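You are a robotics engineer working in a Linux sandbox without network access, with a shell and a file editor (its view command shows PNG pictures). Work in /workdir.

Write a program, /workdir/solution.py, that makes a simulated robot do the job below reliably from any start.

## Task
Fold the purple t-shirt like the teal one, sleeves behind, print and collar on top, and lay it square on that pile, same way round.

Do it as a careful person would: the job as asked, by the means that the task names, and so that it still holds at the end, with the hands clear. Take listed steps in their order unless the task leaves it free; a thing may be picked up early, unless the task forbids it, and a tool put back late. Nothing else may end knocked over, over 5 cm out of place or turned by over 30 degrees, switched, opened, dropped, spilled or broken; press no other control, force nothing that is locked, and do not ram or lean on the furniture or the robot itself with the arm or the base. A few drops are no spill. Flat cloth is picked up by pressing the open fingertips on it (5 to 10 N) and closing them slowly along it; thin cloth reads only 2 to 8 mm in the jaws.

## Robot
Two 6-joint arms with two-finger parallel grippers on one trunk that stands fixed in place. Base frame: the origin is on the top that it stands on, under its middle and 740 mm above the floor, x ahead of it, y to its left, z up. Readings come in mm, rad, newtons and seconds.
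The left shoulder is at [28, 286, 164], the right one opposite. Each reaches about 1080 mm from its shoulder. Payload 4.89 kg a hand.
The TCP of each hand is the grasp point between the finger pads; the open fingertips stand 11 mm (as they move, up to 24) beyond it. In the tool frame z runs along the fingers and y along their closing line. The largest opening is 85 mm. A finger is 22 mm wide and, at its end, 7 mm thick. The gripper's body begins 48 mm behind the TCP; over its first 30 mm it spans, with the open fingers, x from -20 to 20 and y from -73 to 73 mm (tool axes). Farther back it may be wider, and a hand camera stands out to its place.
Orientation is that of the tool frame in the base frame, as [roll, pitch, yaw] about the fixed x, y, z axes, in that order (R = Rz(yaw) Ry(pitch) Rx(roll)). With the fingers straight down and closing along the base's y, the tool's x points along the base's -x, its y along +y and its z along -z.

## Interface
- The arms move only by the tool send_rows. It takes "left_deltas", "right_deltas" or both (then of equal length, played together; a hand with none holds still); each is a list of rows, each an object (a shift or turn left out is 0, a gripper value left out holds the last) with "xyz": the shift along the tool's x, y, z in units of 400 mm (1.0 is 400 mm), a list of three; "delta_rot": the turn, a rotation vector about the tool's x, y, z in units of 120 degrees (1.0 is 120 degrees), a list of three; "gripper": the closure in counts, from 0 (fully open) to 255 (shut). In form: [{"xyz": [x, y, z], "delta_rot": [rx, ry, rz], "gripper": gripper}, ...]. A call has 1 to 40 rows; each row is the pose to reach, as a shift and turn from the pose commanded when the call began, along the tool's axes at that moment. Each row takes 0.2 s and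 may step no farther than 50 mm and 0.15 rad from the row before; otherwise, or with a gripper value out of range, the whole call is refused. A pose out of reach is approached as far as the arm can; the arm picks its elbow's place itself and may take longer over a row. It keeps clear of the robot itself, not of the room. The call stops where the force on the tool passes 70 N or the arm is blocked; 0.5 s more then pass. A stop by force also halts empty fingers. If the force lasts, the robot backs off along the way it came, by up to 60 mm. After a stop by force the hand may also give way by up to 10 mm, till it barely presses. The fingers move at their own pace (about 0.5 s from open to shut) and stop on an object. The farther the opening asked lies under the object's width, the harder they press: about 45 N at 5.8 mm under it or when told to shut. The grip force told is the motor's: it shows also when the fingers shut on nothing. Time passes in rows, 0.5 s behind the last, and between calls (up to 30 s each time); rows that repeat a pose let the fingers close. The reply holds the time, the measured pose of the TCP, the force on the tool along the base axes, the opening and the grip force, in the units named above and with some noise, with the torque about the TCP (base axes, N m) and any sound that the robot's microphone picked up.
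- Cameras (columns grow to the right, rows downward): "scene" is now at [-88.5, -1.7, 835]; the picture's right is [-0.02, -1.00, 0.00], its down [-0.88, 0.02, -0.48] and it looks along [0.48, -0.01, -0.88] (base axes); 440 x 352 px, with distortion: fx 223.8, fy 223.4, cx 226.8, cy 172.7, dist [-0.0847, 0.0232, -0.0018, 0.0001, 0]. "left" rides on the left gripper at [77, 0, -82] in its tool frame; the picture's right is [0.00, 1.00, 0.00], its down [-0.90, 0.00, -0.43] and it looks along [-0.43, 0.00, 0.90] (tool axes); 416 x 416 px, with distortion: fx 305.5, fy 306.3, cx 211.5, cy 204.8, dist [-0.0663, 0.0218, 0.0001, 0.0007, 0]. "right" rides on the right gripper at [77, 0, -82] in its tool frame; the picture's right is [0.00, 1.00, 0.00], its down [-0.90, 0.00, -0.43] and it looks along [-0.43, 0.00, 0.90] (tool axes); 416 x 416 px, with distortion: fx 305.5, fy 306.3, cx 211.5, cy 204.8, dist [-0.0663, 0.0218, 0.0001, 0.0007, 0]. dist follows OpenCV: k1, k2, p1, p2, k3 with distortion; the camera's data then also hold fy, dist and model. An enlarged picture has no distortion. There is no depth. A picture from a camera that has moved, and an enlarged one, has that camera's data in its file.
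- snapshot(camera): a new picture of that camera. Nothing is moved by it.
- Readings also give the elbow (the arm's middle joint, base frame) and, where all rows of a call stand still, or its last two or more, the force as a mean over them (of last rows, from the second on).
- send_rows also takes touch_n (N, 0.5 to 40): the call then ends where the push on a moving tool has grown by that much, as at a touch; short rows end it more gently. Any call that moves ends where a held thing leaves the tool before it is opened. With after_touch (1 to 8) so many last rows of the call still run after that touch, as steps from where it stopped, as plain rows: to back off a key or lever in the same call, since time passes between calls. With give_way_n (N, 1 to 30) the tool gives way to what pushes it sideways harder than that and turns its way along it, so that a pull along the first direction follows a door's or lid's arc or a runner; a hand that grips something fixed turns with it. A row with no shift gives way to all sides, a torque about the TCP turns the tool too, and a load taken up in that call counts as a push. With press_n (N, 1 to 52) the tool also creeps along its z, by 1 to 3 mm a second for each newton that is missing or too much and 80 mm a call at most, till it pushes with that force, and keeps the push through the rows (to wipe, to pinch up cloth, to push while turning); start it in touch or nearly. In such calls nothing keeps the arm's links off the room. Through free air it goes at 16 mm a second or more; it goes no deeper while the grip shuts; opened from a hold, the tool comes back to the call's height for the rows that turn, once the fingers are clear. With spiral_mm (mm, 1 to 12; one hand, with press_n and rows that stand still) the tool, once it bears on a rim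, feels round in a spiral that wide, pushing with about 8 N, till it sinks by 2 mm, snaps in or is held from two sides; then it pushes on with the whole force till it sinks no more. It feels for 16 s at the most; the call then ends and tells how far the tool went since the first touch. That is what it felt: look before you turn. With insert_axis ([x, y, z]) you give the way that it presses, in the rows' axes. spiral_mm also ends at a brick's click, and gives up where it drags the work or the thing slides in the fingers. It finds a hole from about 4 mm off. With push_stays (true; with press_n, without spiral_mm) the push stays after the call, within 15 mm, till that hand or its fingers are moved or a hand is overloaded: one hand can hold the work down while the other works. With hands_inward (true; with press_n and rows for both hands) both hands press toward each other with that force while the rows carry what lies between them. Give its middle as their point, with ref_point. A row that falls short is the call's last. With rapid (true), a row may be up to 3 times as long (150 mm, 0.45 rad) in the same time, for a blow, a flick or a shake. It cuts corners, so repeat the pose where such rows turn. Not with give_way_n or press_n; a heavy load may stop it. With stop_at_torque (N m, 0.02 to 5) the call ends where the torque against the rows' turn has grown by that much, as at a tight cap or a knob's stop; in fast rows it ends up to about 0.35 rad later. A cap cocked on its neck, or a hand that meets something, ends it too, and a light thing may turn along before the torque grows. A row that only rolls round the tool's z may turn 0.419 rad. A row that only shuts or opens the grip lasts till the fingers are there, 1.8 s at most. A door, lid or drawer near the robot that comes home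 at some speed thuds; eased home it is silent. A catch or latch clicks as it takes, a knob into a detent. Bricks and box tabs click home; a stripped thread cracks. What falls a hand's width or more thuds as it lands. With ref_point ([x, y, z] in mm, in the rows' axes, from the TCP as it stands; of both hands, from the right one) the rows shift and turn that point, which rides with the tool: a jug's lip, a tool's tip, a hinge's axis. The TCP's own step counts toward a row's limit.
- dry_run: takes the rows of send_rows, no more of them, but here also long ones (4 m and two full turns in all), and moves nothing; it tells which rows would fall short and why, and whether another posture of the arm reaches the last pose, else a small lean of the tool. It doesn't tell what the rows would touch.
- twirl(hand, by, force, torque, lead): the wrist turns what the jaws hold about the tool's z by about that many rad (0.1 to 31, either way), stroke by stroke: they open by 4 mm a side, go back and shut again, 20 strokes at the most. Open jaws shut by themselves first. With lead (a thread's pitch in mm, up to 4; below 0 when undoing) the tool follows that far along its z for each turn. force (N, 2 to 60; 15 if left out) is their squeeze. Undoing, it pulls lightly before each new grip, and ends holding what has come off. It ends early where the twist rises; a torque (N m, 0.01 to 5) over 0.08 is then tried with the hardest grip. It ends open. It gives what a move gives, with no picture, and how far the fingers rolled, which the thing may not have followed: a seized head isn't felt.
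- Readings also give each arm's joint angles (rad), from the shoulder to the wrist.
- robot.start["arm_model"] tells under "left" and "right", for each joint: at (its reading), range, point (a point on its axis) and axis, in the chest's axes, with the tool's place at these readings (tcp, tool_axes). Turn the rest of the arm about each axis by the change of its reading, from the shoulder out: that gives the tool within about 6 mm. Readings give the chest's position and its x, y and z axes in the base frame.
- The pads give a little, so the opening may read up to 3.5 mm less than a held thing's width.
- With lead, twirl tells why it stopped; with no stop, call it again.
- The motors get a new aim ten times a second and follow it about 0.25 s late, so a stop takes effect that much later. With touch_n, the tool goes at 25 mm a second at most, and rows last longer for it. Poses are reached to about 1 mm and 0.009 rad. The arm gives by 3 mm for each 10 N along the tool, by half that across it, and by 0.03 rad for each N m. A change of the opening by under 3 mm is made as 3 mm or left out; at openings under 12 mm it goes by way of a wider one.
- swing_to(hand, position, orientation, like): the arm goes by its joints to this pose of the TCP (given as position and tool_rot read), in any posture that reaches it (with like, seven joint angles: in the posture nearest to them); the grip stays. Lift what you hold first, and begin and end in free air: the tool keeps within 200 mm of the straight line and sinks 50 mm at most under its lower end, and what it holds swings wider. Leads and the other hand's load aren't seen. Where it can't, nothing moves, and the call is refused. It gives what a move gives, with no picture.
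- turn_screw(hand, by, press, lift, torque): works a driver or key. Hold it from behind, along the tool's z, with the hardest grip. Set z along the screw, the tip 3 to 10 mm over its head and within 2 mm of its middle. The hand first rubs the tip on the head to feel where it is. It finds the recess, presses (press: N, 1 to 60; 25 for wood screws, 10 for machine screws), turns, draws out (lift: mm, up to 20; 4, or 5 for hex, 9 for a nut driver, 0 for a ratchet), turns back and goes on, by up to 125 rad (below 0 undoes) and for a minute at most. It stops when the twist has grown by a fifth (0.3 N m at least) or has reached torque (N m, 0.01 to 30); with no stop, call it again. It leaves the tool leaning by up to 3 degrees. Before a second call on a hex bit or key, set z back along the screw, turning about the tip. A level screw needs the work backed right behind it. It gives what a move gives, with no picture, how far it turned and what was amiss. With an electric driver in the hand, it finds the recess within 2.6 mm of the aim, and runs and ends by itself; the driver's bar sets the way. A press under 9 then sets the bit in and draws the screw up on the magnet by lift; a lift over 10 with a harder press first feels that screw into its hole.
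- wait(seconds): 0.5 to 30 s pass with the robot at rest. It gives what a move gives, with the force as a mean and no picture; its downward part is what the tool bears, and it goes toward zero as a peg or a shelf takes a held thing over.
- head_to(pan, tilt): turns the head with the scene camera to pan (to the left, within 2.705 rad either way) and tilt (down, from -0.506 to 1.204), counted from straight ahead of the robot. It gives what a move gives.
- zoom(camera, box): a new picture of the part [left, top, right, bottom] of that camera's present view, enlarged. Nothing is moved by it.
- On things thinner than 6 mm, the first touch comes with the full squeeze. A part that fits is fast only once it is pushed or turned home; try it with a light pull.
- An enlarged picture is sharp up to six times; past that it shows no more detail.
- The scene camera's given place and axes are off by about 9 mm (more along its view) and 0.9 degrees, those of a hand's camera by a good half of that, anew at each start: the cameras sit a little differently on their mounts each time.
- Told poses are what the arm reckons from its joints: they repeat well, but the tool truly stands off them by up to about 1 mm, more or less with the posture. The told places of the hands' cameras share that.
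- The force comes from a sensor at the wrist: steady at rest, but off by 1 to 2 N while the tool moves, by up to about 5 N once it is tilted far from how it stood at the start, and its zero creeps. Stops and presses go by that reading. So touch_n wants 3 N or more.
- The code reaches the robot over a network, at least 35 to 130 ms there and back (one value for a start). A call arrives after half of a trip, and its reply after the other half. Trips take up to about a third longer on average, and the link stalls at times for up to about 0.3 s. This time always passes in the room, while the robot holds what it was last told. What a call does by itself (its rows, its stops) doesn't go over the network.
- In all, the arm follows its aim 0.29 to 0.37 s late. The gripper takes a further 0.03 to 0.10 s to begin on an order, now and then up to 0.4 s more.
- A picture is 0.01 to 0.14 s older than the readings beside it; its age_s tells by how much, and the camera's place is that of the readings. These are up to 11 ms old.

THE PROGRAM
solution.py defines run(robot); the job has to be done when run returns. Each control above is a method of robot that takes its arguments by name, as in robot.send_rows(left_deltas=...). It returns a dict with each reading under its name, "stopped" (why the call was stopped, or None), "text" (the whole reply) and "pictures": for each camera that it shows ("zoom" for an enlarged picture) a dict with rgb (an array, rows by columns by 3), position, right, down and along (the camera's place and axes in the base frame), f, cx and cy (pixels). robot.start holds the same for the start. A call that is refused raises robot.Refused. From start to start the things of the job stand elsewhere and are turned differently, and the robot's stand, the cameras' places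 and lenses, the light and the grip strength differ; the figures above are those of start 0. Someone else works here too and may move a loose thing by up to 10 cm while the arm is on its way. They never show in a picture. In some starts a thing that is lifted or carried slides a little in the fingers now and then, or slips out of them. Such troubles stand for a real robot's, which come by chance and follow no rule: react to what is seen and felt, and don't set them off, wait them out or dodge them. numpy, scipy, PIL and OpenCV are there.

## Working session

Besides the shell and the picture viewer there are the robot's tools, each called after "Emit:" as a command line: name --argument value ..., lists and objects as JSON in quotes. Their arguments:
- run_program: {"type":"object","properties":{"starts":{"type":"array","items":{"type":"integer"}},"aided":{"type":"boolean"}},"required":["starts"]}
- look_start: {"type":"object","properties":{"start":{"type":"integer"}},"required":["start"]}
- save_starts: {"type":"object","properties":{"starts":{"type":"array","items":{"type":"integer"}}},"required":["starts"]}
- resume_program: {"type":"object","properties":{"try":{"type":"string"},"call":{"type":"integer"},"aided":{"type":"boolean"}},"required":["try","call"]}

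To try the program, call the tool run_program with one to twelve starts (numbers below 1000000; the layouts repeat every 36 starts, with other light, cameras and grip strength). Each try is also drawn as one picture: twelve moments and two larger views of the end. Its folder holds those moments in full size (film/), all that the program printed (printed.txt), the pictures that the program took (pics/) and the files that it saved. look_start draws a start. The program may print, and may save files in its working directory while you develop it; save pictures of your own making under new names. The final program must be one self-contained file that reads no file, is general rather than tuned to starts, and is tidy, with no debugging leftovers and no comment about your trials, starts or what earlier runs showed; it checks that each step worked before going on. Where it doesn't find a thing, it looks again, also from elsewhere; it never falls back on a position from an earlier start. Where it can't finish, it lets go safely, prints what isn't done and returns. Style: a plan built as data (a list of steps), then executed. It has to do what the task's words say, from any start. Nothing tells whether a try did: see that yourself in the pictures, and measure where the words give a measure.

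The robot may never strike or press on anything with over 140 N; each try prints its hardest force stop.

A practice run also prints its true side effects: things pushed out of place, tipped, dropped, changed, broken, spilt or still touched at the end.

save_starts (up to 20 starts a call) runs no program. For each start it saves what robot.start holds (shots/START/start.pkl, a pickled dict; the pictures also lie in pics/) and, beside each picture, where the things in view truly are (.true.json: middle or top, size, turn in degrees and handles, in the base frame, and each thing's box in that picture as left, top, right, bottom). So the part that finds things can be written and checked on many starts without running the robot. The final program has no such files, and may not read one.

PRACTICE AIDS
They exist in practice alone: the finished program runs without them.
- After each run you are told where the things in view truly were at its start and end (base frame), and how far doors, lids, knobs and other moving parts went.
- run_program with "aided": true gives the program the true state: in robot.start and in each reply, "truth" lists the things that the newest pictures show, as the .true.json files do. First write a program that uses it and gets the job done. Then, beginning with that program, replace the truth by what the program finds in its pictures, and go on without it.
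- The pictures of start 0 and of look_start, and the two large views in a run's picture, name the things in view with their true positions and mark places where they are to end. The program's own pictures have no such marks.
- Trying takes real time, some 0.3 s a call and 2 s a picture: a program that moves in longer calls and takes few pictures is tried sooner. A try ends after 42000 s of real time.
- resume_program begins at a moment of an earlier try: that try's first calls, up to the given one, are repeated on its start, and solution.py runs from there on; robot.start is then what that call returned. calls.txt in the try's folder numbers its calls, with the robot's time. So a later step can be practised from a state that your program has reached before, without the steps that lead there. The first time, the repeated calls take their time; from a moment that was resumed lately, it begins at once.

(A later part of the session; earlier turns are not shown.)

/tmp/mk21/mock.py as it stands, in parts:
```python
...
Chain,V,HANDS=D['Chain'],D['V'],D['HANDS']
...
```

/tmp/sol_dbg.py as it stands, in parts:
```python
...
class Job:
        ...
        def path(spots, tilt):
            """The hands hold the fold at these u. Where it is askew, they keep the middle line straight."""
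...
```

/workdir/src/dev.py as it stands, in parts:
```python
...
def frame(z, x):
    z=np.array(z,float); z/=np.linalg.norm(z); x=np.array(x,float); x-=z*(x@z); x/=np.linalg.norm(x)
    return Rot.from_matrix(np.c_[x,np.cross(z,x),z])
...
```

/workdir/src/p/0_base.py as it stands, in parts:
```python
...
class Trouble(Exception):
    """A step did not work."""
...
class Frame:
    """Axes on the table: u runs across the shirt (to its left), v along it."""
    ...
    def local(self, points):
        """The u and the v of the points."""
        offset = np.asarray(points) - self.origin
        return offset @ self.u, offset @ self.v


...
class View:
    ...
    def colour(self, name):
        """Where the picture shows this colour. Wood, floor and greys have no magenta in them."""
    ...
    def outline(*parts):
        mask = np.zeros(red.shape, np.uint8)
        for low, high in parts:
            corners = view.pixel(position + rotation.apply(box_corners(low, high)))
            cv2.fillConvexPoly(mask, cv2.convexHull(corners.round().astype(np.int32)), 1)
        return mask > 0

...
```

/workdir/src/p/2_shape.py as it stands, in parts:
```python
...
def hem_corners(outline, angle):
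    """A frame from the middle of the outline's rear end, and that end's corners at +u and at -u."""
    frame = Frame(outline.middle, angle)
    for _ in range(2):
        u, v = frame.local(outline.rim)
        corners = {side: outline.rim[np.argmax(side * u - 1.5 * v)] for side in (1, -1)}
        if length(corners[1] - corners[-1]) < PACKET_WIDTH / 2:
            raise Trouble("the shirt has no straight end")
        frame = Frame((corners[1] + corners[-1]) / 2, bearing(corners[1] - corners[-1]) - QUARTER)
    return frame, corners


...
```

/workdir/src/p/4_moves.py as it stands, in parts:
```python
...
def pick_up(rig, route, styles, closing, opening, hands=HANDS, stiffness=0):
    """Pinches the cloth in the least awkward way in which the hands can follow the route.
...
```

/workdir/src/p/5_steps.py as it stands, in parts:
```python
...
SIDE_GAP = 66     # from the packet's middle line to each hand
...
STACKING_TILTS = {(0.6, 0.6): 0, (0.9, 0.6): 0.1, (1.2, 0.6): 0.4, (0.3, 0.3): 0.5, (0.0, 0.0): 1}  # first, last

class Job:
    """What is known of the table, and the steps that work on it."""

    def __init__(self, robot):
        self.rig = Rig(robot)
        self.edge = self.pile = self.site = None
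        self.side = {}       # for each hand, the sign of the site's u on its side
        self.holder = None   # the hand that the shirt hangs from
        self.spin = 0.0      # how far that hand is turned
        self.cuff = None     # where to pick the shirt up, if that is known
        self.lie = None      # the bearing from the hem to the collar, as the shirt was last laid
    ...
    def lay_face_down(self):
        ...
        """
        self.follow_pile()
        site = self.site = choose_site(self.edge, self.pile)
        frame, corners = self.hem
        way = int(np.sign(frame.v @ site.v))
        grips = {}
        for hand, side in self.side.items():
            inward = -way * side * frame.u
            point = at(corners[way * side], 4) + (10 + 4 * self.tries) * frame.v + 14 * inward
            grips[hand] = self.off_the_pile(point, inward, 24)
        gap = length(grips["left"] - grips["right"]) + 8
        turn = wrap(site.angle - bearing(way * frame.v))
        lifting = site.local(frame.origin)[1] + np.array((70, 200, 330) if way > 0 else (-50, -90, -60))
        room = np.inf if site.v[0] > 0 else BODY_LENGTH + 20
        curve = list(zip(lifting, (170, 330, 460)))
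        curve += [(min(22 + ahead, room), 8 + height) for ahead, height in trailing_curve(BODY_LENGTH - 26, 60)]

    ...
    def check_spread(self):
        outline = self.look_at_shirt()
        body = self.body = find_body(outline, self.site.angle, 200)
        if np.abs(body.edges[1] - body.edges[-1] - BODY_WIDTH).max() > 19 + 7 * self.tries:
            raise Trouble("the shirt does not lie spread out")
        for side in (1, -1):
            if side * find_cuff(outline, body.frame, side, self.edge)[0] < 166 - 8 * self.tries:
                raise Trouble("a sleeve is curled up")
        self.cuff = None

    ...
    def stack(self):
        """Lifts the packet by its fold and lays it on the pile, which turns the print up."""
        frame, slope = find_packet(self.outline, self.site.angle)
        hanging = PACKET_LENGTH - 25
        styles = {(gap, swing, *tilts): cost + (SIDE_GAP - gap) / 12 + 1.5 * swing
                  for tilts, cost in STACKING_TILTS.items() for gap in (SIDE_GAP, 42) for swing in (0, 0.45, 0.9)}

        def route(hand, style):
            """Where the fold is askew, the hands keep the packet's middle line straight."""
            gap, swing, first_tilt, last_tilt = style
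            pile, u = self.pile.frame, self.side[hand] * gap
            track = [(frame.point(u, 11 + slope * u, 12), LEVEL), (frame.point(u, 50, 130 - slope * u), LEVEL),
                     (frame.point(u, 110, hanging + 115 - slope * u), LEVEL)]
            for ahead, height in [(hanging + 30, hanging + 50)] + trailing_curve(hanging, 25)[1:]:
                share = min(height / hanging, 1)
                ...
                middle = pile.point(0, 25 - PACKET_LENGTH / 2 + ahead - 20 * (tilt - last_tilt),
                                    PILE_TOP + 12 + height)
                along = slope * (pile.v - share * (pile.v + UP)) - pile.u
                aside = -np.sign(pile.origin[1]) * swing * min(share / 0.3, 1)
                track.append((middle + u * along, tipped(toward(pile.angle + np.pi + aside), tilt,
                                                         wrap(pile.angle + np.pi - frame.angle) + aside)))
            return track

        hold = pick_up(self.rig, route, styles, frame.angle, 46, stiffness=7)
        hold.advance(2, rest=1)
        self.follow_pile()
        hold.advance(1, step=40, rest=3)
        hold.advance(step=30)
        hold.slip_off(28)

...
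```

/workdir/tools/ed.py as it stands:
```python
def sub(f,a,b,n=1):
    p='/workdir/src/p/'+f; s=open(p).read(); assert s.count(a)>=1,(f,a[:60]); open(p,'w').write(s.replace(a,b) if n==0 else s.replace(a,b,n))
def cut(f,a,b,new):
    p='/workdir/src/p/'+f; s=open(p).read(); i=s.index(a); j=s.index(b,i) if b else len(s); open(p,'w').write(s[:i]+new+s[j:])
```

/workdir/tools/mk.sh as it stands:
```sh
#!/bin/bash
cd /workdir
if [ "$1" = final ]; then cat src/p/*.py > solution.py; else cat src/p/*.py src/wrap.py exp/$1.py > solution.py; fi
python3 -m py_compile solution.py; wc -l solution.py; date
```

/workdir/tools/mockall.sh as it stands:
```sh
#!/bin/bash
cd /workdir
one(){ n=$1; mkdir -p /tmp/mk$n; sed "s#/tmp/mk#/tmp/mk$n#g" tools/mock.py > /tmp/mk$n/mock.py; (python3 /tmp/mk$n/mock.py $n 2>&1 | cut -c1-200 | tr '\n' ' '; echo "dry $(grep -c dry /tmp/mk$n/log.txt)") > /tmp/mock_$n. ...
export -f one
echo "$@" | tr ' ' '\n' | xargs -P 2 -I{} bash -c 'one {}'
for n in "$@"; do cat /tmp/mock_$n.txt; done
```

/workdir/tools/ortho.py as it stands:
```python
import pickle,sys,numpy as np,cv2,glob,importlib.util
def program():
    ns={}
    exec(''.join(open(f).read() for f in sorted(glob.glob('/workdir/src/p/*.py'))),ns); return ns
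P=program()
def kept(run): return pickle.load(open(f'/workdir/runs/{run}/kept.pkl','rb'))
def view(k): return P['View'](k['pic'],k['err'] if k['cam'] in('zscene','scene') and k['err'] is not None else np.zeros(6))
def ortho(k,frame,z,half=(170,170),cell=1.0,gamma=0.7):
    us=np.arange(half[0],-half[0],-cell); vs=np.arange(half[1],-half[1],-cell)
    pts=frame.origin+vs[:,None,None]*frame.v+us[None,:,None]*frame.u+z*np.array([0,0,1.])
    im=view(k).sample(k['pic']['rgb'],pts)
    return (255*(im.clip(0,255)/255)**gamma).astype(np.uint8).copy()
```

View /workdir/view/b.png

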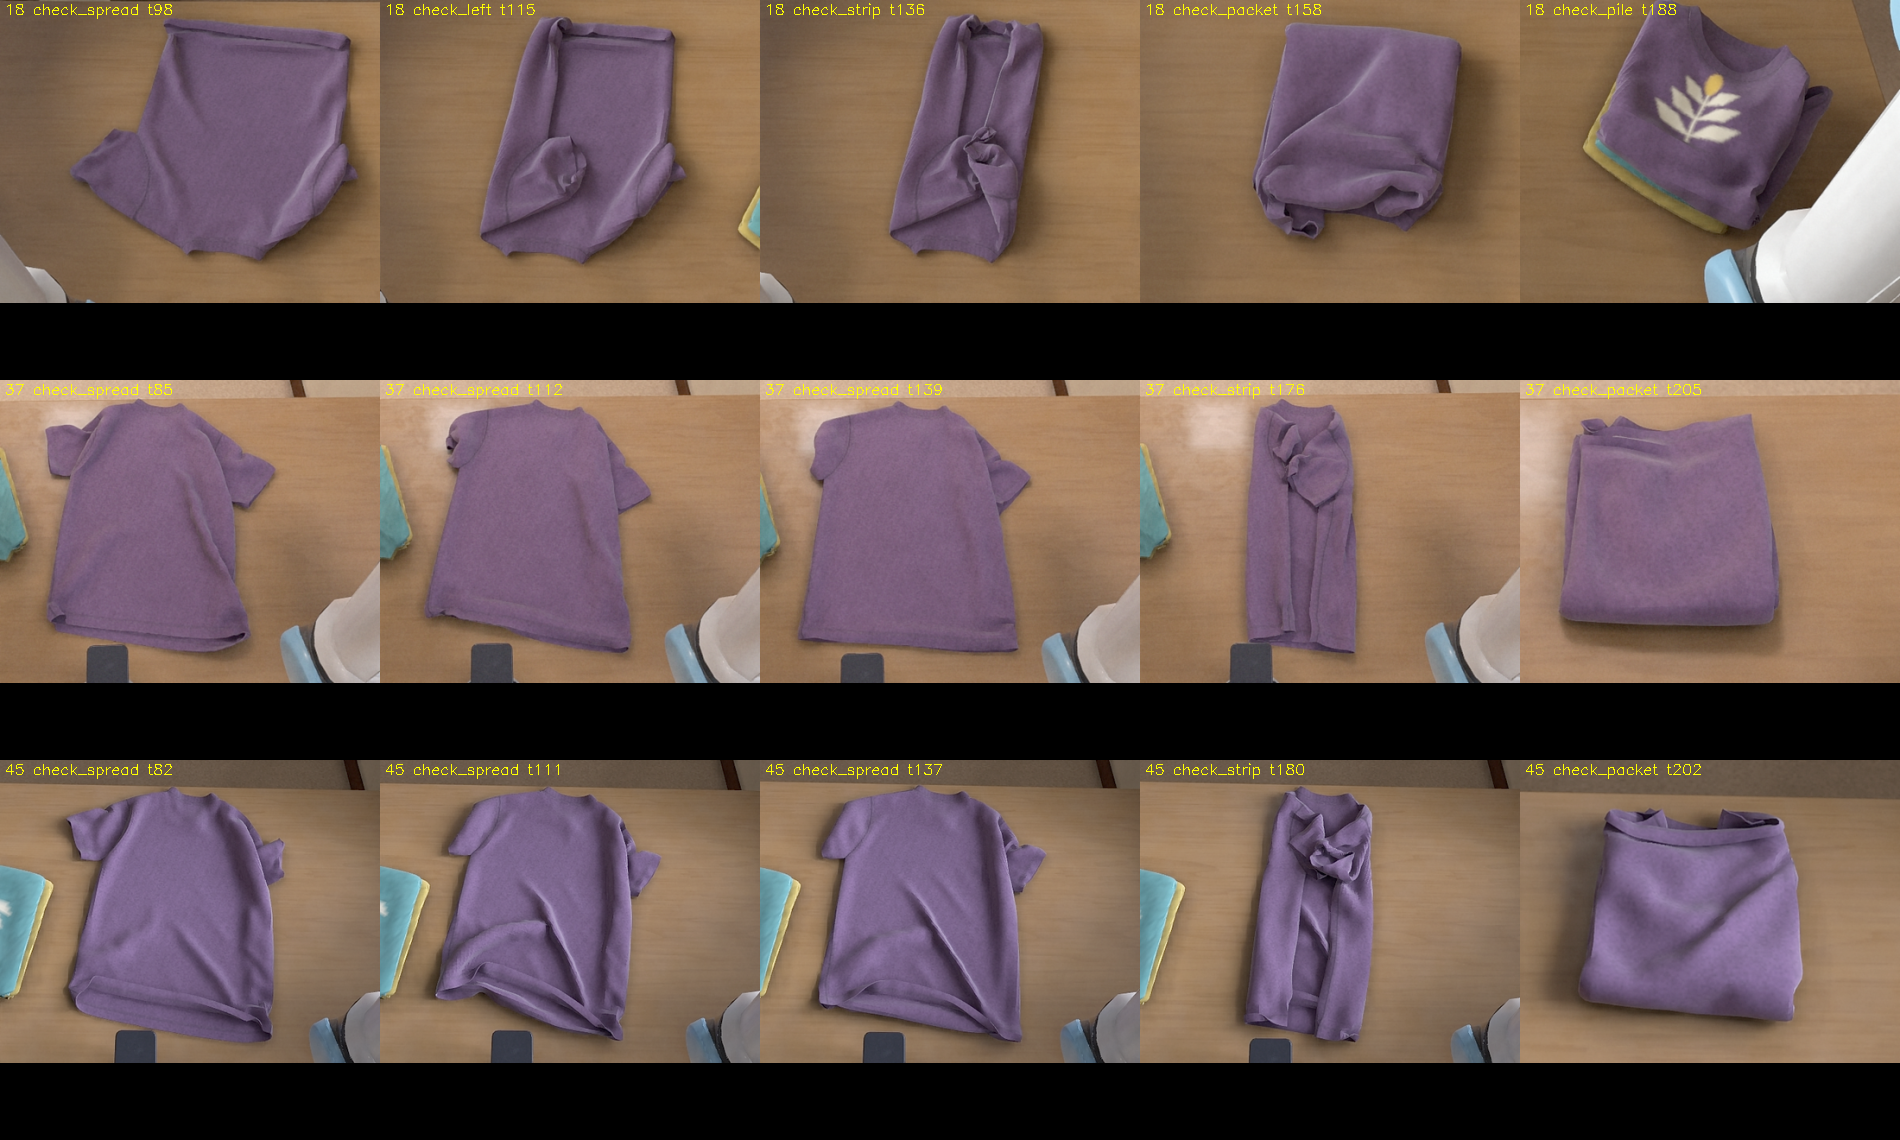

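```bash
cd /workdir && python3 - <<'E'
import sys; sys.path.insert(0,'/workdir/tools')
from ortho import *
import glob,re
for d in sorted(glob.glob('/workdir/runs/02[4567]_start*')):
    name=d.split('/')[-1]
    try: K=kept(name)
    except Exception as e: continue
    log=open(d+'/log.txt').read()
    L=[k for k in K if k['tag']=='check_strip']; M=[k for k in K if k['tag']=='check_packet']; S=[k for k in K if k['tag']=='check_spread']; H=[k for k in K if k['tag']=='check_hem']
    if not (L and M): continue
    ang=float([l for l in log.split('\n') if l.startswith('site')][-1].split()[-1])
    out=[]
    for k,z,fo,a in ((H[1],5,None,ang+np.pi),(S[-1],5,[],ang),(L[-1],8,[1,-1],ang)):
        v=view(k); o=P['Outline'](v,v.colour('purple'),z,'s')
        f,c=P['hem_corners'](o,a)
        C=np.array([f.local(np.array(q)) for q in k['truth']['corners']]); C=C[np.argsort(C[:,1])[:2]]
        O=np.array([f.local(np.array(q)) for q in k['truth']['own_corners'][:2]])
        out.append(f"true v {C[:,1].round().astype(int).tolist()} own {O[:,1].round().astype(int).tolist()}")
    w=[l.split('t ')[-1] for l in log.split('\n') if l.startswith('fold_hem send_rows 6 P')]
    w2=[re.findall(r'w[\d.]+',l) for l in log.split('\n') if l.startswith('lay_face_down send_rows 6 P')]
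    print(name,'MIR' if abs(ang)>2 else '   ',' | '.join(out),w2,re.findall(r'w[\d.]+',w[-1]))
E
```

```text
025_start12     true v [-3, 2] own [4, 5] | true v [0, 2] own [7, 17] | true v [-1, 0] own [14, 22] [] ['w3.6', 'w2.8']
025_start13     true v [2, 5] own [7, 9] | true v [4, 11] own [11, 18] | true v [-3, -2] own [7, 30] [] ['w2.1', 'w6.9']
025_start15     true v [3, 4] own [5, 12] | true v [2, 4] own [9, 13] | true v [-1, -1] own [18, 14] [] ['w2.6', 'w3.2']
025_start16     true v [2, 6] own [7, 8] | true v [1, 13] own [9, 19] | true v [-1, 0] own [21, 24] [] ['w2.7', 'w2.4']
025_start2     true v [0, 4] own [5, 6] | true v [1, 2] own [3, 7] | true v [-2, 1] own [1, 10] [] ['w5.3', 'w4.1']
025_start21 MIR true v [-1, 22] own [-1, 18] | true v [-3, 0] own [6, 4] | true v [-2, 4] own [20, 17] [] ['w2.8', 'w3.5']
025_start28     true v [1, 2] own [4, 7] | true v [1, 3] own [7, 8] | true v [-3, 1] own [13, 14] [] ['w3.7', 'w2.5']
025_start29     true v [4, 5] own [4, 12] | true v [0, 1] own [9, 9] | true v [-1, 0] own [15, 10] [] ['w3.6', 'w4.7']
025_start33     true v [-1, 3] own [5, 6] | true v [0, 16] own [11, 23] | true v [-1, 1] own [12, 29] [] ['w7.9', 'w4.3']
025_start35     true v [2, 3] own [5, 9] | true v [-4, 1] own [9, 5] | true v [-2, -1] own [13, 15] [] ['w2.8', 'w3.6']
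025_start6     true v [1, 9] own [9, 11] | true v [3, 6] own [8, 12] | true v [-2, -1] own [16, -1] [] ['w4.0', 'w3.3']
025_start7     true v [-1, 4] own [4, 5] | true v [0, 17] own [8, 35] | true v [-2, 0] own [18, 25] [] ['w3.4', 'w3.4']
026_start10     true v [3, 8] own [9, 7] | true v [-2, 2] own [9, 12] | true v [0, 0] own [20, 24] [['w2.8', 'w2.4']] ['w2.4', 'w2.8']
026_start11     true v [3, 8] own [10, 9] | true v [-2, 1] own [6, 6] | true v [0, 0] own [9, 10] [['w2.7', 'w2.3']] ['w3.6', 'w4.0']
026_start17     true v [-1, 7] own [9, 8] | true v [2, 2] own [9, 19] | true v [-3, -1] own [17, 23] [['w2.7', 'w7.1']] ['w2.7', 'w2.4']
026_start18 MIR true v [-4, 0] own [-4, 9] | true v [10, 18] own [26, 19] | true v [-3, 2] own [29, 12] [['w3.5', 'w2.9']] ['w6.4', 'w2.4']
026_start21 MIR true v [-3, -2] own [-3, 16] | true v [4, 14] own [11, 22] | true v [4, 5] own [32, 17] [['w3.5', 'w3.2']] ['w4.5', 'w3.5']
026_start22     true v [-3, 5] own [6, 4] | true v [7, 14] own [15, 20] | true v [1, 1] own [22, 31] [['w3.2', 'w2.8']] ['w2.0', 'w2.4']
026_start23     true v [1, 6] own [6, 8] | true v [-3, -3] own [10, 15] | true v [0, 0] own [17, 22] [['w5.1', 'w2.4']] ['w2.4', 'w2.4']
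026_start28     true v [2, 6] own [8, 7] | true v [-1, 31] own [8, 29] | true v [-8, 0] own [20, 24] [['w2.8', 'w1.9']] ['w1.9', 'w2.8']
026_start29     true v [1, 3] own [4, 8] | true v [-3, 11] own [3, 3] | true v [0, 0] own [16, 6] [['w3.2', 'w2.5'], ['w3.6', 'w2.5']] ['w7.6', 'w4.0']
026_start4     true v [-1, 7] own [9, 9] | true v [0, 1] own [8, 4] | true v [0, 1] own [10, 12] [['w4.0', 'w2.9']] ['w3.5', 'w2.9']
026_start8     true v [5, 6] own [7, 14] | true v [1, 13] own [9, 14] | true v [-4, -2] own [19, 27] [['w2.8', 'w2.8']] ['w2.8', 'w7.5']
027_start18 MIR true v [-1, 6] own [-1, 10] | true v [9, 12] own [18, 28] | true v [3, 5] own [35, 32] [['w3.5', 'w3.5']] ['w6.4', 'w3.2']
027_start19     true v [2, 3] own [3, 8] | true v [-1, 4] own [12, 7] | true v [-1, 0] own [10, 14] [['w3.2', 'w2.8']] ['w2.8', 'w3.2']
027_start36     true v [2, 5] own [7, 9] | true v [-1, 1] own [14, 10] | true v [-1, -1] own [15, 9] [['w2.9', 'w7.9']] ['w3.2', 'w7.6']
027_start37     true v [3, 6] own [6, 9] | true v [-2, 0] own [0, -2] | true v [-2, -1] own [7, 18] [['w2.7', 'w2.7'], ['w3.1', 'w3.1'], ['w3.1', 'w4.0']] ['w2.7', 'w7.1']
027_start39     true v [0, 7] own [8, 9] | true v [-3, 8] own [2, 16] | true v [-1, -1] own [12, 27] [['w2.7', 'w2.4']] ['w2.0', 'w3.1']
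027_start41     true v [4, 6] own [8, 11] | true v [-4, -1] own [8, 2] | true v [-2, -2] own [18, 25] [['w3.1', 'w2.3']] ['w2.3', 'w6.3']
027_start45     true v [3, 4] own [5, 12] | true v [-3, -2] own [-3, -1] | true v [-3, -3] own [-7, 5] [['w7.7', 'w2.7'], ['w2.4', 'w4.4'], ['w3.2', 'w3.2']] ['w3.2', 'w6.5']
027_start60     true v [2, 7] own [8, 7] | true v [-2, -1] own [5, 14] | true v [-2, -2] own [11, 28] [['w8.8', 'w2.4']] ['w3.2', 'w8.0']
027_start61     true v [-4, 3] own [3, 5] | true v [-1, 11] own [1, 18] | true v [1, 2] own [10, 22] [['w3.2', 'w2.5']] ['w2.2', 'w2.9']
027_start63     true v [-2, 5] own [6, 5] | true v [-1, 17] own [1, 28] | true v [-12, 0] own [0, 33] [['w3.1', 'w2.4']] ['w3.7', 'w7.5']
027_start67     true v [4, 4] own [7, 9] | true v [-4, 0] own [9, 7] | true v [-1, -1] own [17, 11] [['w2.9', 'w7.3']] ['w4.0', 'w2.4']
027_start70     true v [0, 7] own [7, 10] | true v [1, 1] own [8, 12] | true v [-1, 1] own [19, 17] [['w3.0', 'w3.3']] ['w3.7', 'w2.2']
```

```bash
cd /workdir && python3 - <<'E'
import sys; sys.path.insert(0,'/workdir/tools')
from ortho import *
import glob,re
for d in sorted(glob.glob('/workdir/runs/02[567]_start*')):
    name=d.split('/')[-1]
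    try: K=kept(name)
    except Exception as e: continue
    log=open(d+'/log.txt').read()
    sl=[l for l in log.split('\n') if l.startswith('site')][-1]; ang=float(sl.split()[-1]); edge=float(sl.split()[1])
    S=[k for k in K if k['tag']=='check_spread'][1::2]
    out=[]
    for k in S:
        v=view(k); o=P['Outline'](v,v.colour('purple'),5,'s')
        try:
            b=P['find_body'](o,ang,200); w=b.edges[1]-b.edges[-1]-312
            c=[]
            for s in (1,-1):
                try: c.append(round(s*P['find_cuff'](o,b.frame,s,edge)[0]))
                except Exception as e: c.append(None)
            out.append(f"w {w.min():.0f}..{w.max():.0f} cuffs {c}")
        except Exception as e: out.append(repr(e))
    print(name,' | '.join(out))
E
```

```text
025_start12 w -5..-2 cuffs [175, 184]
025_start13 w -4..0 cuffs [168, 172]
025_start15 w -7..-1 cuffs [160, 186]
025_start16 w -3..3 cuffs [200, 196]
025_start2 w 5..6 cuffs [170, 199]
025_start21 w -25..-4 cuffs [165, 179]
025_start28 w 2..4 cuffs [173, 188]
025_start29 w 1..5 cuffs [161, 215]
025_start33 w -6..0 cuffs [194, 225]
025_start35 w 1..3 cuffs [185, 223]
025_start6 w -6..-0 cuffs [205, 208]
025_start7 w -12..2 cuffs [176, 179]
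026_start10 w -1..2 cuffs [223, 217]
026_start11 w 7..10 cuffs [222, 183]
026_start17 w -6..4 cuffs [196, 215]
026_start18 w -16..-3 cuffs [206, 187]
026_start19 w 3..7 cuffs [207, 222] | w -59..-55 cuffs [None, 194]
026_start21 w -19..-5 cuffs [180, 181]
026_start22 w -3..1 cuffs [194, 209]
026_start23 w -4..2 cuffs [223, 183]
026_start28 w -1..4 cuffs [198, 214]
026_start29 w -4..0 cuffs [161, 158] | w -4..-1 cuffs [161, 163]
026_start4 w -3..3 cuffs [179, 178]
026_start8 w -15..-4 cuffs [181, 208]
027_start18 w -2..4 cuffs [172, 221]
027_start19 w -4..4 cuffs [213, 227]
027_start36 w 3..7 cuffs [200, 226]
027_start37 w -24..-6 cuffs [176, 211] | w -25..-1 cuffs [156, 189] | w -14..2 cuffs [154, 192]
027_start39 w -2..3 cuffs [181, 202]
027_start41 w 3..6 cuffs [199, 215]
027_start45 w -7..0 cuffs [210, 156] | w -26..-15 cuffs [173, 173] | w -13..-7 cuffs [179, 181]
027_start60 w -10..-1 cuffs [184, 197]
027_start61 w -11..3 cuffs [214, 237]
027_start63 w -6..-4 cuffs [182, 178]
027_start67 w 2..6 cuffs [221, 225]
027_start70 w 0..5 cuffs [221, 199]
```

```bash
cd /workdir && python3 - <<'E'
import sys; sys.path.insert(0,'tools')
from ed import *
sub('2_shape.py','''    """A frame from the middle of the outline's rear end, and that end's corners at +u and at -u."""
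''','''    """A frame from the middle of the outline's rear end, and that end's corners at +u and at -u.

    An end that points away from the camera seems to lie farther out, by its raised edge.
    """
''')
sub('2_shape.py','''    frame = Frame(outline.middle, angle)
    for _ in range(2):
        u, v = frame.local(outline.rim)
        corners = {side: outline.rim[np.argmax(side * u - 1.5 * v)] for side in (1, -1)}
''','''    frame = Frame(outline.middle, angle)
    inward = 6 * frame.v * (frame.v[0] < 0)
    for _ in range(2):
        u, v = frame.local(outline.rim)
        corners = {side: outline.rim[np.argmax(side * u - 1.5 * v)] + inward for side in (1, -1)}
''')
sub('5_steps.py','(10 + 4 * self.tries) * frame.v + 14 * inward','(6 + 2 * way + 4 * self.tries) * frame.v + 14 * inward')
sub('5_steps.py','> 19 + 7 * self.tries','> 26 + 4 * self.tries')
sub('5_steps.py','''        styles = {(gap, swing, *tilts): cost + (SIDE_GAP - gap) / 12 + 1.5 * swing
                  for tilts, cost in STACKING_TILTS.items() for gap in (SIDE_GAP, 42) for swing in (0, 0.45, 0.9)}
''','')
sub('5_steps.py','''        hold = pick_up(self.rig, route, styles, frame.angle, 46, stiffness=7)
''','''        for hands, gaps in STACKING_HANDS.items():
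            styles = {(gap, swing, *tilts): cost + (SIDE_GAP - gap) / 12 + 1.5 * swing
                      for tilts, cost in STACKING_TILTS.items() for gap in gaps for swing in (0, 0.45, 0.9)}
            with suppress(OutOfReach):
                hold = pick_up(self.rig, route, styles, frame.angle, 46, hands, stiffness=7)
                break
        else:
            raise Trouble("the hands cannot take the packet to the pile")
''')
sub('5_steps.py','''

class Job:''','''STACKING_HANDS = {HANDS: (SIDE_GAP, 42), ("left",): (0,), ("right",): (0,)}  # and their gaps from the middle


class Job:''')
E
sed -n 1,14p src/p/5_steps.py; tools/mk.sh h2 && timeout 550 tools/mockall.sh 21 2 32 2>&1 | tail -20
```

```text
# ---------------------------------------------------------------- the steps

SIDE_GAP = 66     # from the packet's middle line to each hand
STRIP_CREEP = 15  # how far the shirt slides after its hem when that is lifted
FOLDING_TILTS = {0.5: 0, 0.25: 0.5, 0.0: 1}  # of a hand at the end of a fold, with their costs
STACKING_TILTS = {(0.6, 0.6): 0, (0.9, 0.6): 0.1, (1.2, 0.6): 0.4, (0.3, 0.3): 0.5, (0.0, 0.0): 1}  # first, last
STACKING_HANDS = {HANDS: (SIDE_GAP, 42), ("left",): (0,), ("right",): (0,)}  # and their gaps from the middle


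class Job:
    """What is known of the table, and the steps that work on it."""

    def __init__(self, robot):
1416 solution.py
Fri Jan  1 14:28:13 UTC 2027
The purple t-shirt lies folded on the pile. 21 t 130 dry 0
The purple t-shirt lies folded on the pile. 2 t 138 dry 0
Could not see it lie spread: a sleeve is hidden under the shirt. Could not see it lie spread: a sleeve is hidden under the shirt. Could not see it lie spread: a sleeve is hidden under the shirt. Could not see it lie spread: a sleeve is hidden under the shirt. Could not see it lie spread: a sleeve is hidden under the shirt. Could not see it lie spread: a sleeve is hidden under the shirt. Could not see it lie spread: a sleeve is hidden under the shirt. Not done: see it lie spread; fold in the left side; see the left side folded; fold in the right side; see both sides folded; fold up the hem; see the packet's size; lay it on the pile; see it lie squa 32 t 260 dry 7
```

```bash
cd /workdir && python3 - <<'E'
import sys; sys.path.insert(0,'/workdir/tools')
from ortho import *
import glob,re
for d in sorted(glob.glob('/workdir/runs/02[567]_start*')):
    name=d.split('/')[-1]
    try: K=kept(name)
    except Exception as e: continue
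    log=open(d+'/log.txt').read()
    sl=[l for l in log.split('\n') if l.startswith('site')][-1]; ang=float(sl.split()[-1])
    k=[k for k in K if k['tag']=='check_hem'][1]
    v=view(k); o=P['Outline'](v,v.colour('purple'),5,'s')
    f,c=P['hem_corners'](o,np.pi if abs(ang)<1 else 0)
    b,_=P['rim_span'](o,P['Frame'](f.origin,f.angle-np.pi/2),np.arange(-120.,121,20))
    print(name,round(b.min()),round(b.max()),round(P['length'](c[1]-c[-1])),end=' ; ')
E
```

```text
025_start12 -12 -5 295 ; 025_start13 -12 -4 301 ; 025_start15 -11 -4 296 ; 025_start16 -10 -2 299 ; 025_start2 -11 -3 302 ; 025_start21 -11 -4 278 ; 025_start28 -9 -4 303 ; 025_start29 -10 -4 299 ; 025_start33 -14 -6 299 ; 025_start35 -13 -8 299 ; 025_start6 -12 -4 301 ; 025_start7 -14 -5 301 ; 026_start10 -6 1 299 ; 026_start11 -11 1 299 ; 026_start17 -13 -6 297 ; 026_start18 -12 -4 298 ; 026_start19 -15 -4 303 ; 026_start21 -10 -3 290 ; 026_start22 -10 -2 297 ; 026_start23 -10 -4 302 ; 026_start28 -8 -2 298 ; 026_start29 -14 -6 297 ; 026_start4 -16 -3 294 ; 026_start8 -7 3 294 ; 027_start18 -19 -6 299 ; 027_start19 -12 -5 304 ; 027_start36 -12 -4 299 ; 027_start37 -16 -9 301 ; 027_start39 -12 -6 297 ; 027_start41 -9 -4 303 ; 027_start45 -12 -2 297 ; 027_start60 -11 -4 299 ; 027_start61 -14 -5 300 ; 027_start63 -10 -2 299 ; 027_start67 -10 -3 303 ; 027_start70 -12 -4 299 ; 
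```

Emit:
run_program --starts '[50,56,62,66,68,74,93,90,79,84,87,101]' --aided true

```text
start 50: the program ran to its end; ended at 183 s after 105 calls; force stops 0; side effects: none; picture: runs/028_start50/film.png
truly, at the start (base frame, mm): purple t-shirt middle [430.0, -115.0, 24.0], its own corners (two of the hem, then the upper outer ends) [[459.0, -103.0, 1.0], [435.0, -94.0, 1.0], [385.0, -144.0, 1.0], [436.0, -32.0, 7.0]], the middle of its top edge [438.0, -175.0, 10.0], 23% lying open; folded teal t-shirt middle [314.0, 315.0, 31.0], turned 70.0 degrees; folded yellow t-shirt middle [316.0, 308.0, 10.0], turned 68.0 degrees
truly, at the end (base frame, mm): purple t-shirt middle [333.0, 305.0, 58.0], its own corners (two of the hem, then the upper outer ends) [[246.0, 298.0, 43.0], [288.0, 363.0, 51.0], [299.0, 301.0, 63.0], [326.0, 347.0, 52.0]], the middle of its top edge [201.0, 336.0, 43.0], 30% lying open
The purple t-shirt lies folded on the pile.

start 56: the program ran to its end; ended at 173 s after 110 calls; force stops 0; side effects: none; picture: runs/028_start56/film.png
truly, at the start (base frame, mm): purple t-shirt middle [369.0, -79.0, 24.0], its own corners (two of the hem, then the upper outer ends) [[398.0, -67.0, 1.0], [374.0, -58.0, 1.0], [324.0, -109.0, 1.0], [373.0, 4.0, 7.0]], the middle of its top edge [378.0, -139.0, 10.0], 23% lying open; folded teal t-shirt middle [421.0, 305.0, 31.0], turned 89.0 degrees; folded yellow t-shirt middle [423.0, 304.0, 10.0], turned 86.0 degrees
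truly, at the end (base frame, mm): purple t-shirt middle [446.0, 302.0, 57.0], its own corners (two of the hem, then the upper outer ends) [[383.0, 224.0, 43.0], [390.0, 347.0, 43.0], [403.0, 290.0, 59.0], [400.0, 322.0, 43.0]], the middle of its top edge [302.0, 299.0, 39.0], 30% lying open; folded teal t-shirt middle [421.0, 305.0, 31.0], turned 89.0 degrees; folded yellow t-shirt middle [423.0, 304.0, 10.0], turned 86.0 degrees
The purple t-shirt lies folded on the pile.

start 62: the program ran to its end; ended at 192 s after 115 calls; force stops 0; side effects: none; picture: runs/028_start62/film.png
truly, at the start (base frame, mm): purple t-shirt middle [260.0, 73.0, 24.0], its own corners (two of the hem, then the upper outer ends) [[290.0, 77.0, 1.0], [269.0, 91.0, 1.0], [208.0, 55.0, 1.0], [285.0, 151.0, 7.0]], the middle of its top edge [253.0, 13.0, 10.0], 23% lying open; folded teal t-shirt middle [297.0, 379.0, 31.0], turned 60.0 degrees
truly, at the end (base frame, mm): purple t-shirt middle [311.0, 371.0, 58.0], its own corners (two of the hem, then the upper outer ends) [[230.0, 385.0, 44.0], [288.0, 435.0, 44.0], [245.0, 373.0, 64.0], [297.0, 414.0, 52.0]], the middle of its top edge [201.0, 442.0, 43.0], 30% lying open
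The purple t-shirt lies folded on the pile.

start 66: the program ran to its end; ended at 192 s after 117 calls; force stops 0; side effects: none; picture: runs/028_start66/film.png
truly, at the start (base frame, mm): purple t-shirt middle [246.0, -111.0, 24.0], its own corners (two of the hem, then the upper outer ends) [[275.0, -104.0, 1.0], [253.0, -92.0, 1.0], [197.0, -136.0, 1.0], [260.0, -30.0, 7.0]], the middle of its top edge [246.0, -172.0, 10.0], 24% lying open
truly, at the end (base frame, mm): purple t-shirt middle [228.0, 198.0, 55.0], its own corners (two of the hem, then the upper outer ends) [[115.0, 203.0, 48.0], [160.0, 321.0, 50.0], [180.0, 203.0, 49.0], [233.0, 219.0, 47.0]], the middle of its top edge [125.0, 254.0, 53.0], 29% lying open
The purple t-shirt lies folded on the pile.

start 68: the program ran to its end; ended at 480 s after 291 calls; force stops 0; side effects: purple tee is still touched; picture: runs/028_start68/film.png
truly, at the start (base frame, mm): purple t-shirt middle [179.0, -66.0, 24.0], its own corners (two of the hem, then the upper outer ends) [[206.0, -53.0, 1.0], [182.0, -46.0, 1.0], [136.0, -99.0, 1.0], [178.0, 16.0, 7.0]], the middle of its top edge [191.0, -126.0, 10.0], 23% lying open
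truly, at the end (base frame, mm): purple t-shirt middle [236.0, 47.0, 317.0], its own corners (two of the hem, then the upper outer ends) [[154.0, 74.0, 348.0], [208.0, 50.0, 547.0], [211.0, 28.0, 247.0], [290.0, -1.0, 136.0]], the middle of its top edge [195.0, 98.0, 185.0], 16% lying open
Could not see it lie spread: a sleeve is hidden under the shirt.
Could not see it lie spread: a sleeve is hidden under the shirt.
Could not see it lie spread: a sleeve is hidden under the shirt.
Could not see the hem lie flat: the hem does not lie flat.
Could not see the hem lie flat: the hem does not lie flat.
Could not see the hem lie flat: the hem does not lie flat.
Cap('time cap')

start 74: the program ran to its end; ended at 218 s after 123 calls; force stops 0; side effects: none; picture: runs/028_start74/film.png
truly, at the start (base frame, mm): purple t-shirt middle [257.0, -36.0, 24.0], its own corners (two of the hem, then the upper outer ends) [[288.0, -38.0, 1.0], [270.0, -20.0, 1.0], [203.0, -45.0, 1.0], [295.0, 37.0, 7.0]], the middle of its top edge [240.0, -95.0, 10.0], 23% lying open
truly, at the end (base frame, mm): purple t-shirt middle [147.0, 222.0, 59.0], its own corners (two of the hem, then the upper outer ends) [[113.0, 143.0, 43.0], [55.0, 249.0, 49.0], [77.0, 221.0, 50.0], [144.0, 190.0, 48.0]], the middle of its top edge [12.0, 184.0, 43.0], 29% lying open
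Could not see it lie spread: a sleeve is curled up.
The purple t-shirt lies folded on the pile.

start 93: the program ran to its end; ended at 197 s after 122 calls; force stops 0; side effects: none; picture: runs/028_start93/film.png
truly, at the start (base frame, mm): purple t-shirt middle [131.0, 156.0, 24.0], its own corners (two of the hem, then the upper outer ends) [[106.0, 138.0, 1.0], [131.0, 136.0, 1.0], [167.0, 196.0, 1.0], [146.0, 75.0, 7.0]], the middle of its top edge [108.0, 213.0, 10.0], 24% lying open
truly, at the end (base frame, mm): purple t-shirt middle [230.0, -225.0, 57.0], its own corners (two of the hem, then the upper outer ends) [[317.0, -209.0, 46.0], [300.0, -312.0, 55.0], [261.0, -203.0, 47.0], [255.0, -259.0, 60.0]], the middle of its top edge [337.0, -273.0, 43.0], 29% lying open
The purple t-shirt lies folded on the pile.

start 90: the program ran to its end; ended at 226 s after 136 calls; force stops 0; side effects: none; picture: runs/028_start90/film.png
truly, at the start (base frame, mm): purple t-shirt middle [121.0, 156.0, 24.0], its own corners (two of the hem, then the upper outer ends) [[97.0, 137.0, 1.0], [122.0, 135.0, 1.0], [157.0, 197.0, 1.0], [140.0, 75.0, 7.0]], the middle of its top edge [96.0, 211.0, 10.0], 23% lying open
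truly, at the end (base frame, mm): purple t-shirt middle [246.0, -260.0, 55.0], its own corners (two of the hem, then the upper outer ends) [[350.0, -258.0, 46.0], [277.0, -337.0, 46.0], [257.0, -287.0, 50.0], [257.0, -294.0, 52.0]], the middle of its top edge [366.0, -312.0, 44.0], 32% lying open
The purple t-shirt lies folded on the pile.

start 79: the program ran to its end; ended at 181 s after 134 calls; force stops 0; side effects: none; picture: runs/028_start79/film.png
truly, at the start (base frame, mm): purple t-shirt middle [233.0, -93.0, 24.0], its own corners (two of the hem, then the upper outer ends) [[260.0, -79.0, 1.0], [236.0, -72.0, 1.0], [190.0, -126.0, 1.0], [231.0, -10.0, 7.0]], the middle of its top edge [246.0, -152.0, 10.0], 23% lying open; folded teal t-shirt middle [202.0, 119.0, 31.0], turned 83.0 degrees; folded yellow t-shirt middle [204.0, 122.0, 10.0], turned 80.0 degrees
truly, at the end (base frame, mm): purple t-shirt middle [218.0, 105.0, 58.0], its own corners (two of the hem, then the upper outer ends) [[125.0, 56.0, 48.0], [191.0, 224.0, 23.0], [157.0, 88.0, 56.0], [186.0, 153.0, 43.0]], the middle of its top edge [78.0, 105.0, 39.0], 29% lying open
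The purple t-shirt lies folded on the pile.

start 84: the program ran to its end; ended at 198 s after 109 calls; force stops 0; side effects: none; picture: runs/028_start84/film.png
truly, at the start (base frame, mm): purple t-shirt middle [270.0, -157.0, 24.0], its own corners (two of the hem, then the upper outer ends) [[299.0, -148.0, 1.0], [276.0, -137.0, 1.0], [222.0, -182.0, 1.0], [282.0, -75.0, 7.0]], the middle of its top edge [272.0, -217.0, 10.0], 23% lying open; folded teal t-shirt middle [207.0, 218.0, 31.0], turned 71.0 degrees; folded yellow t-shirt middle [209.0, 212.0, 10.0], turned 69.0 degrees
truly, at the end (base frame, mm): purple t-shirt middle [224.0, 214.0, 58.0], its own corners (two of the hem, then the upper outer ends) [[145.0, 177.0, 49.0], [141.0, 270.0, 50.0], [246.0, 265.0, 52.0], [185.0, 226.0, 58.0]], the middle of its top edge [109.0, 281.0, 42.0], 30% lying open
The purple t-shirt lies folded on the pile.

start 87: the program ran to its end; ended at 200 s after 114 calls; force stops 0; side effects: none; picture: runs/028_start87/film.png
truly, at the start (base frame, mm): purple t-shirt middle [229.0, -34.0, 24.0], its own corners (two of the hem, then the upper outer ends) [[259.0, -28.0, 1.0], [237.0, -15.0, 1.0], [179.0, -56.0, 1.0], [248.0, 46.0, 7.0]], the middle of its top edge [227.0, -95.0, 10.0], 23% lying open
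truly, at the end (base frame, mm): purple t-shirt middle [242.0, 233.0, 60.0], its own corners (two of the hem, then the upper outer ends) [[175.0, 188.0, 43.0], [184.0, 281.0, 43.0], [194.0, 267.0, 54.0], [199.0, 257.0, 47.0]], the middle of its top edge [113.0, 248.0, 43.0], 27% lying open
The purple t-shirt lies folded on the pile.

start 101: the program ran to its end; ended at 217 s after 123 calls; force stops 0; side effects: none; picture: runs/028_start101/film.png
truly, at the start (base frame, mm): purple t-shirt middle [156.0, -90.0, 24.0], its own corners (two of the hem, then the upper outer ends) [[185.0, -80.0, 1.0], [162.0, -70.0, 1.0], [110.0, -118.0, 1.0], [164.0, -8.0, 7.0]], the middle of its top edge [162.0, -151.0, 10.0], 23% lying open; folded teal t-shirt middle [241.0, 245.0, 31.0], turned 91.0 degrees; folded yellow t-shirt middle [243.0, 242.0, 10.0], turned 89.0 degrees
truly, at the end (base frame, mm): purple t-shirt middle [254.0, 244.0, 59.0], its own corners (two of the hem, then the upper outer ends) [[168.0, 196.0, 48.0], [199.0, 298.0, 43.0], [195.0, 292.0, 57.0], [216.0, 260.0, 51.0]], the middle of its top edge [126.0, 247.0, 43.0], 29% lying open
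Could not see it lie spread: a sleeve is curled up.
The purple t-shirt lies folded on the pile.
```

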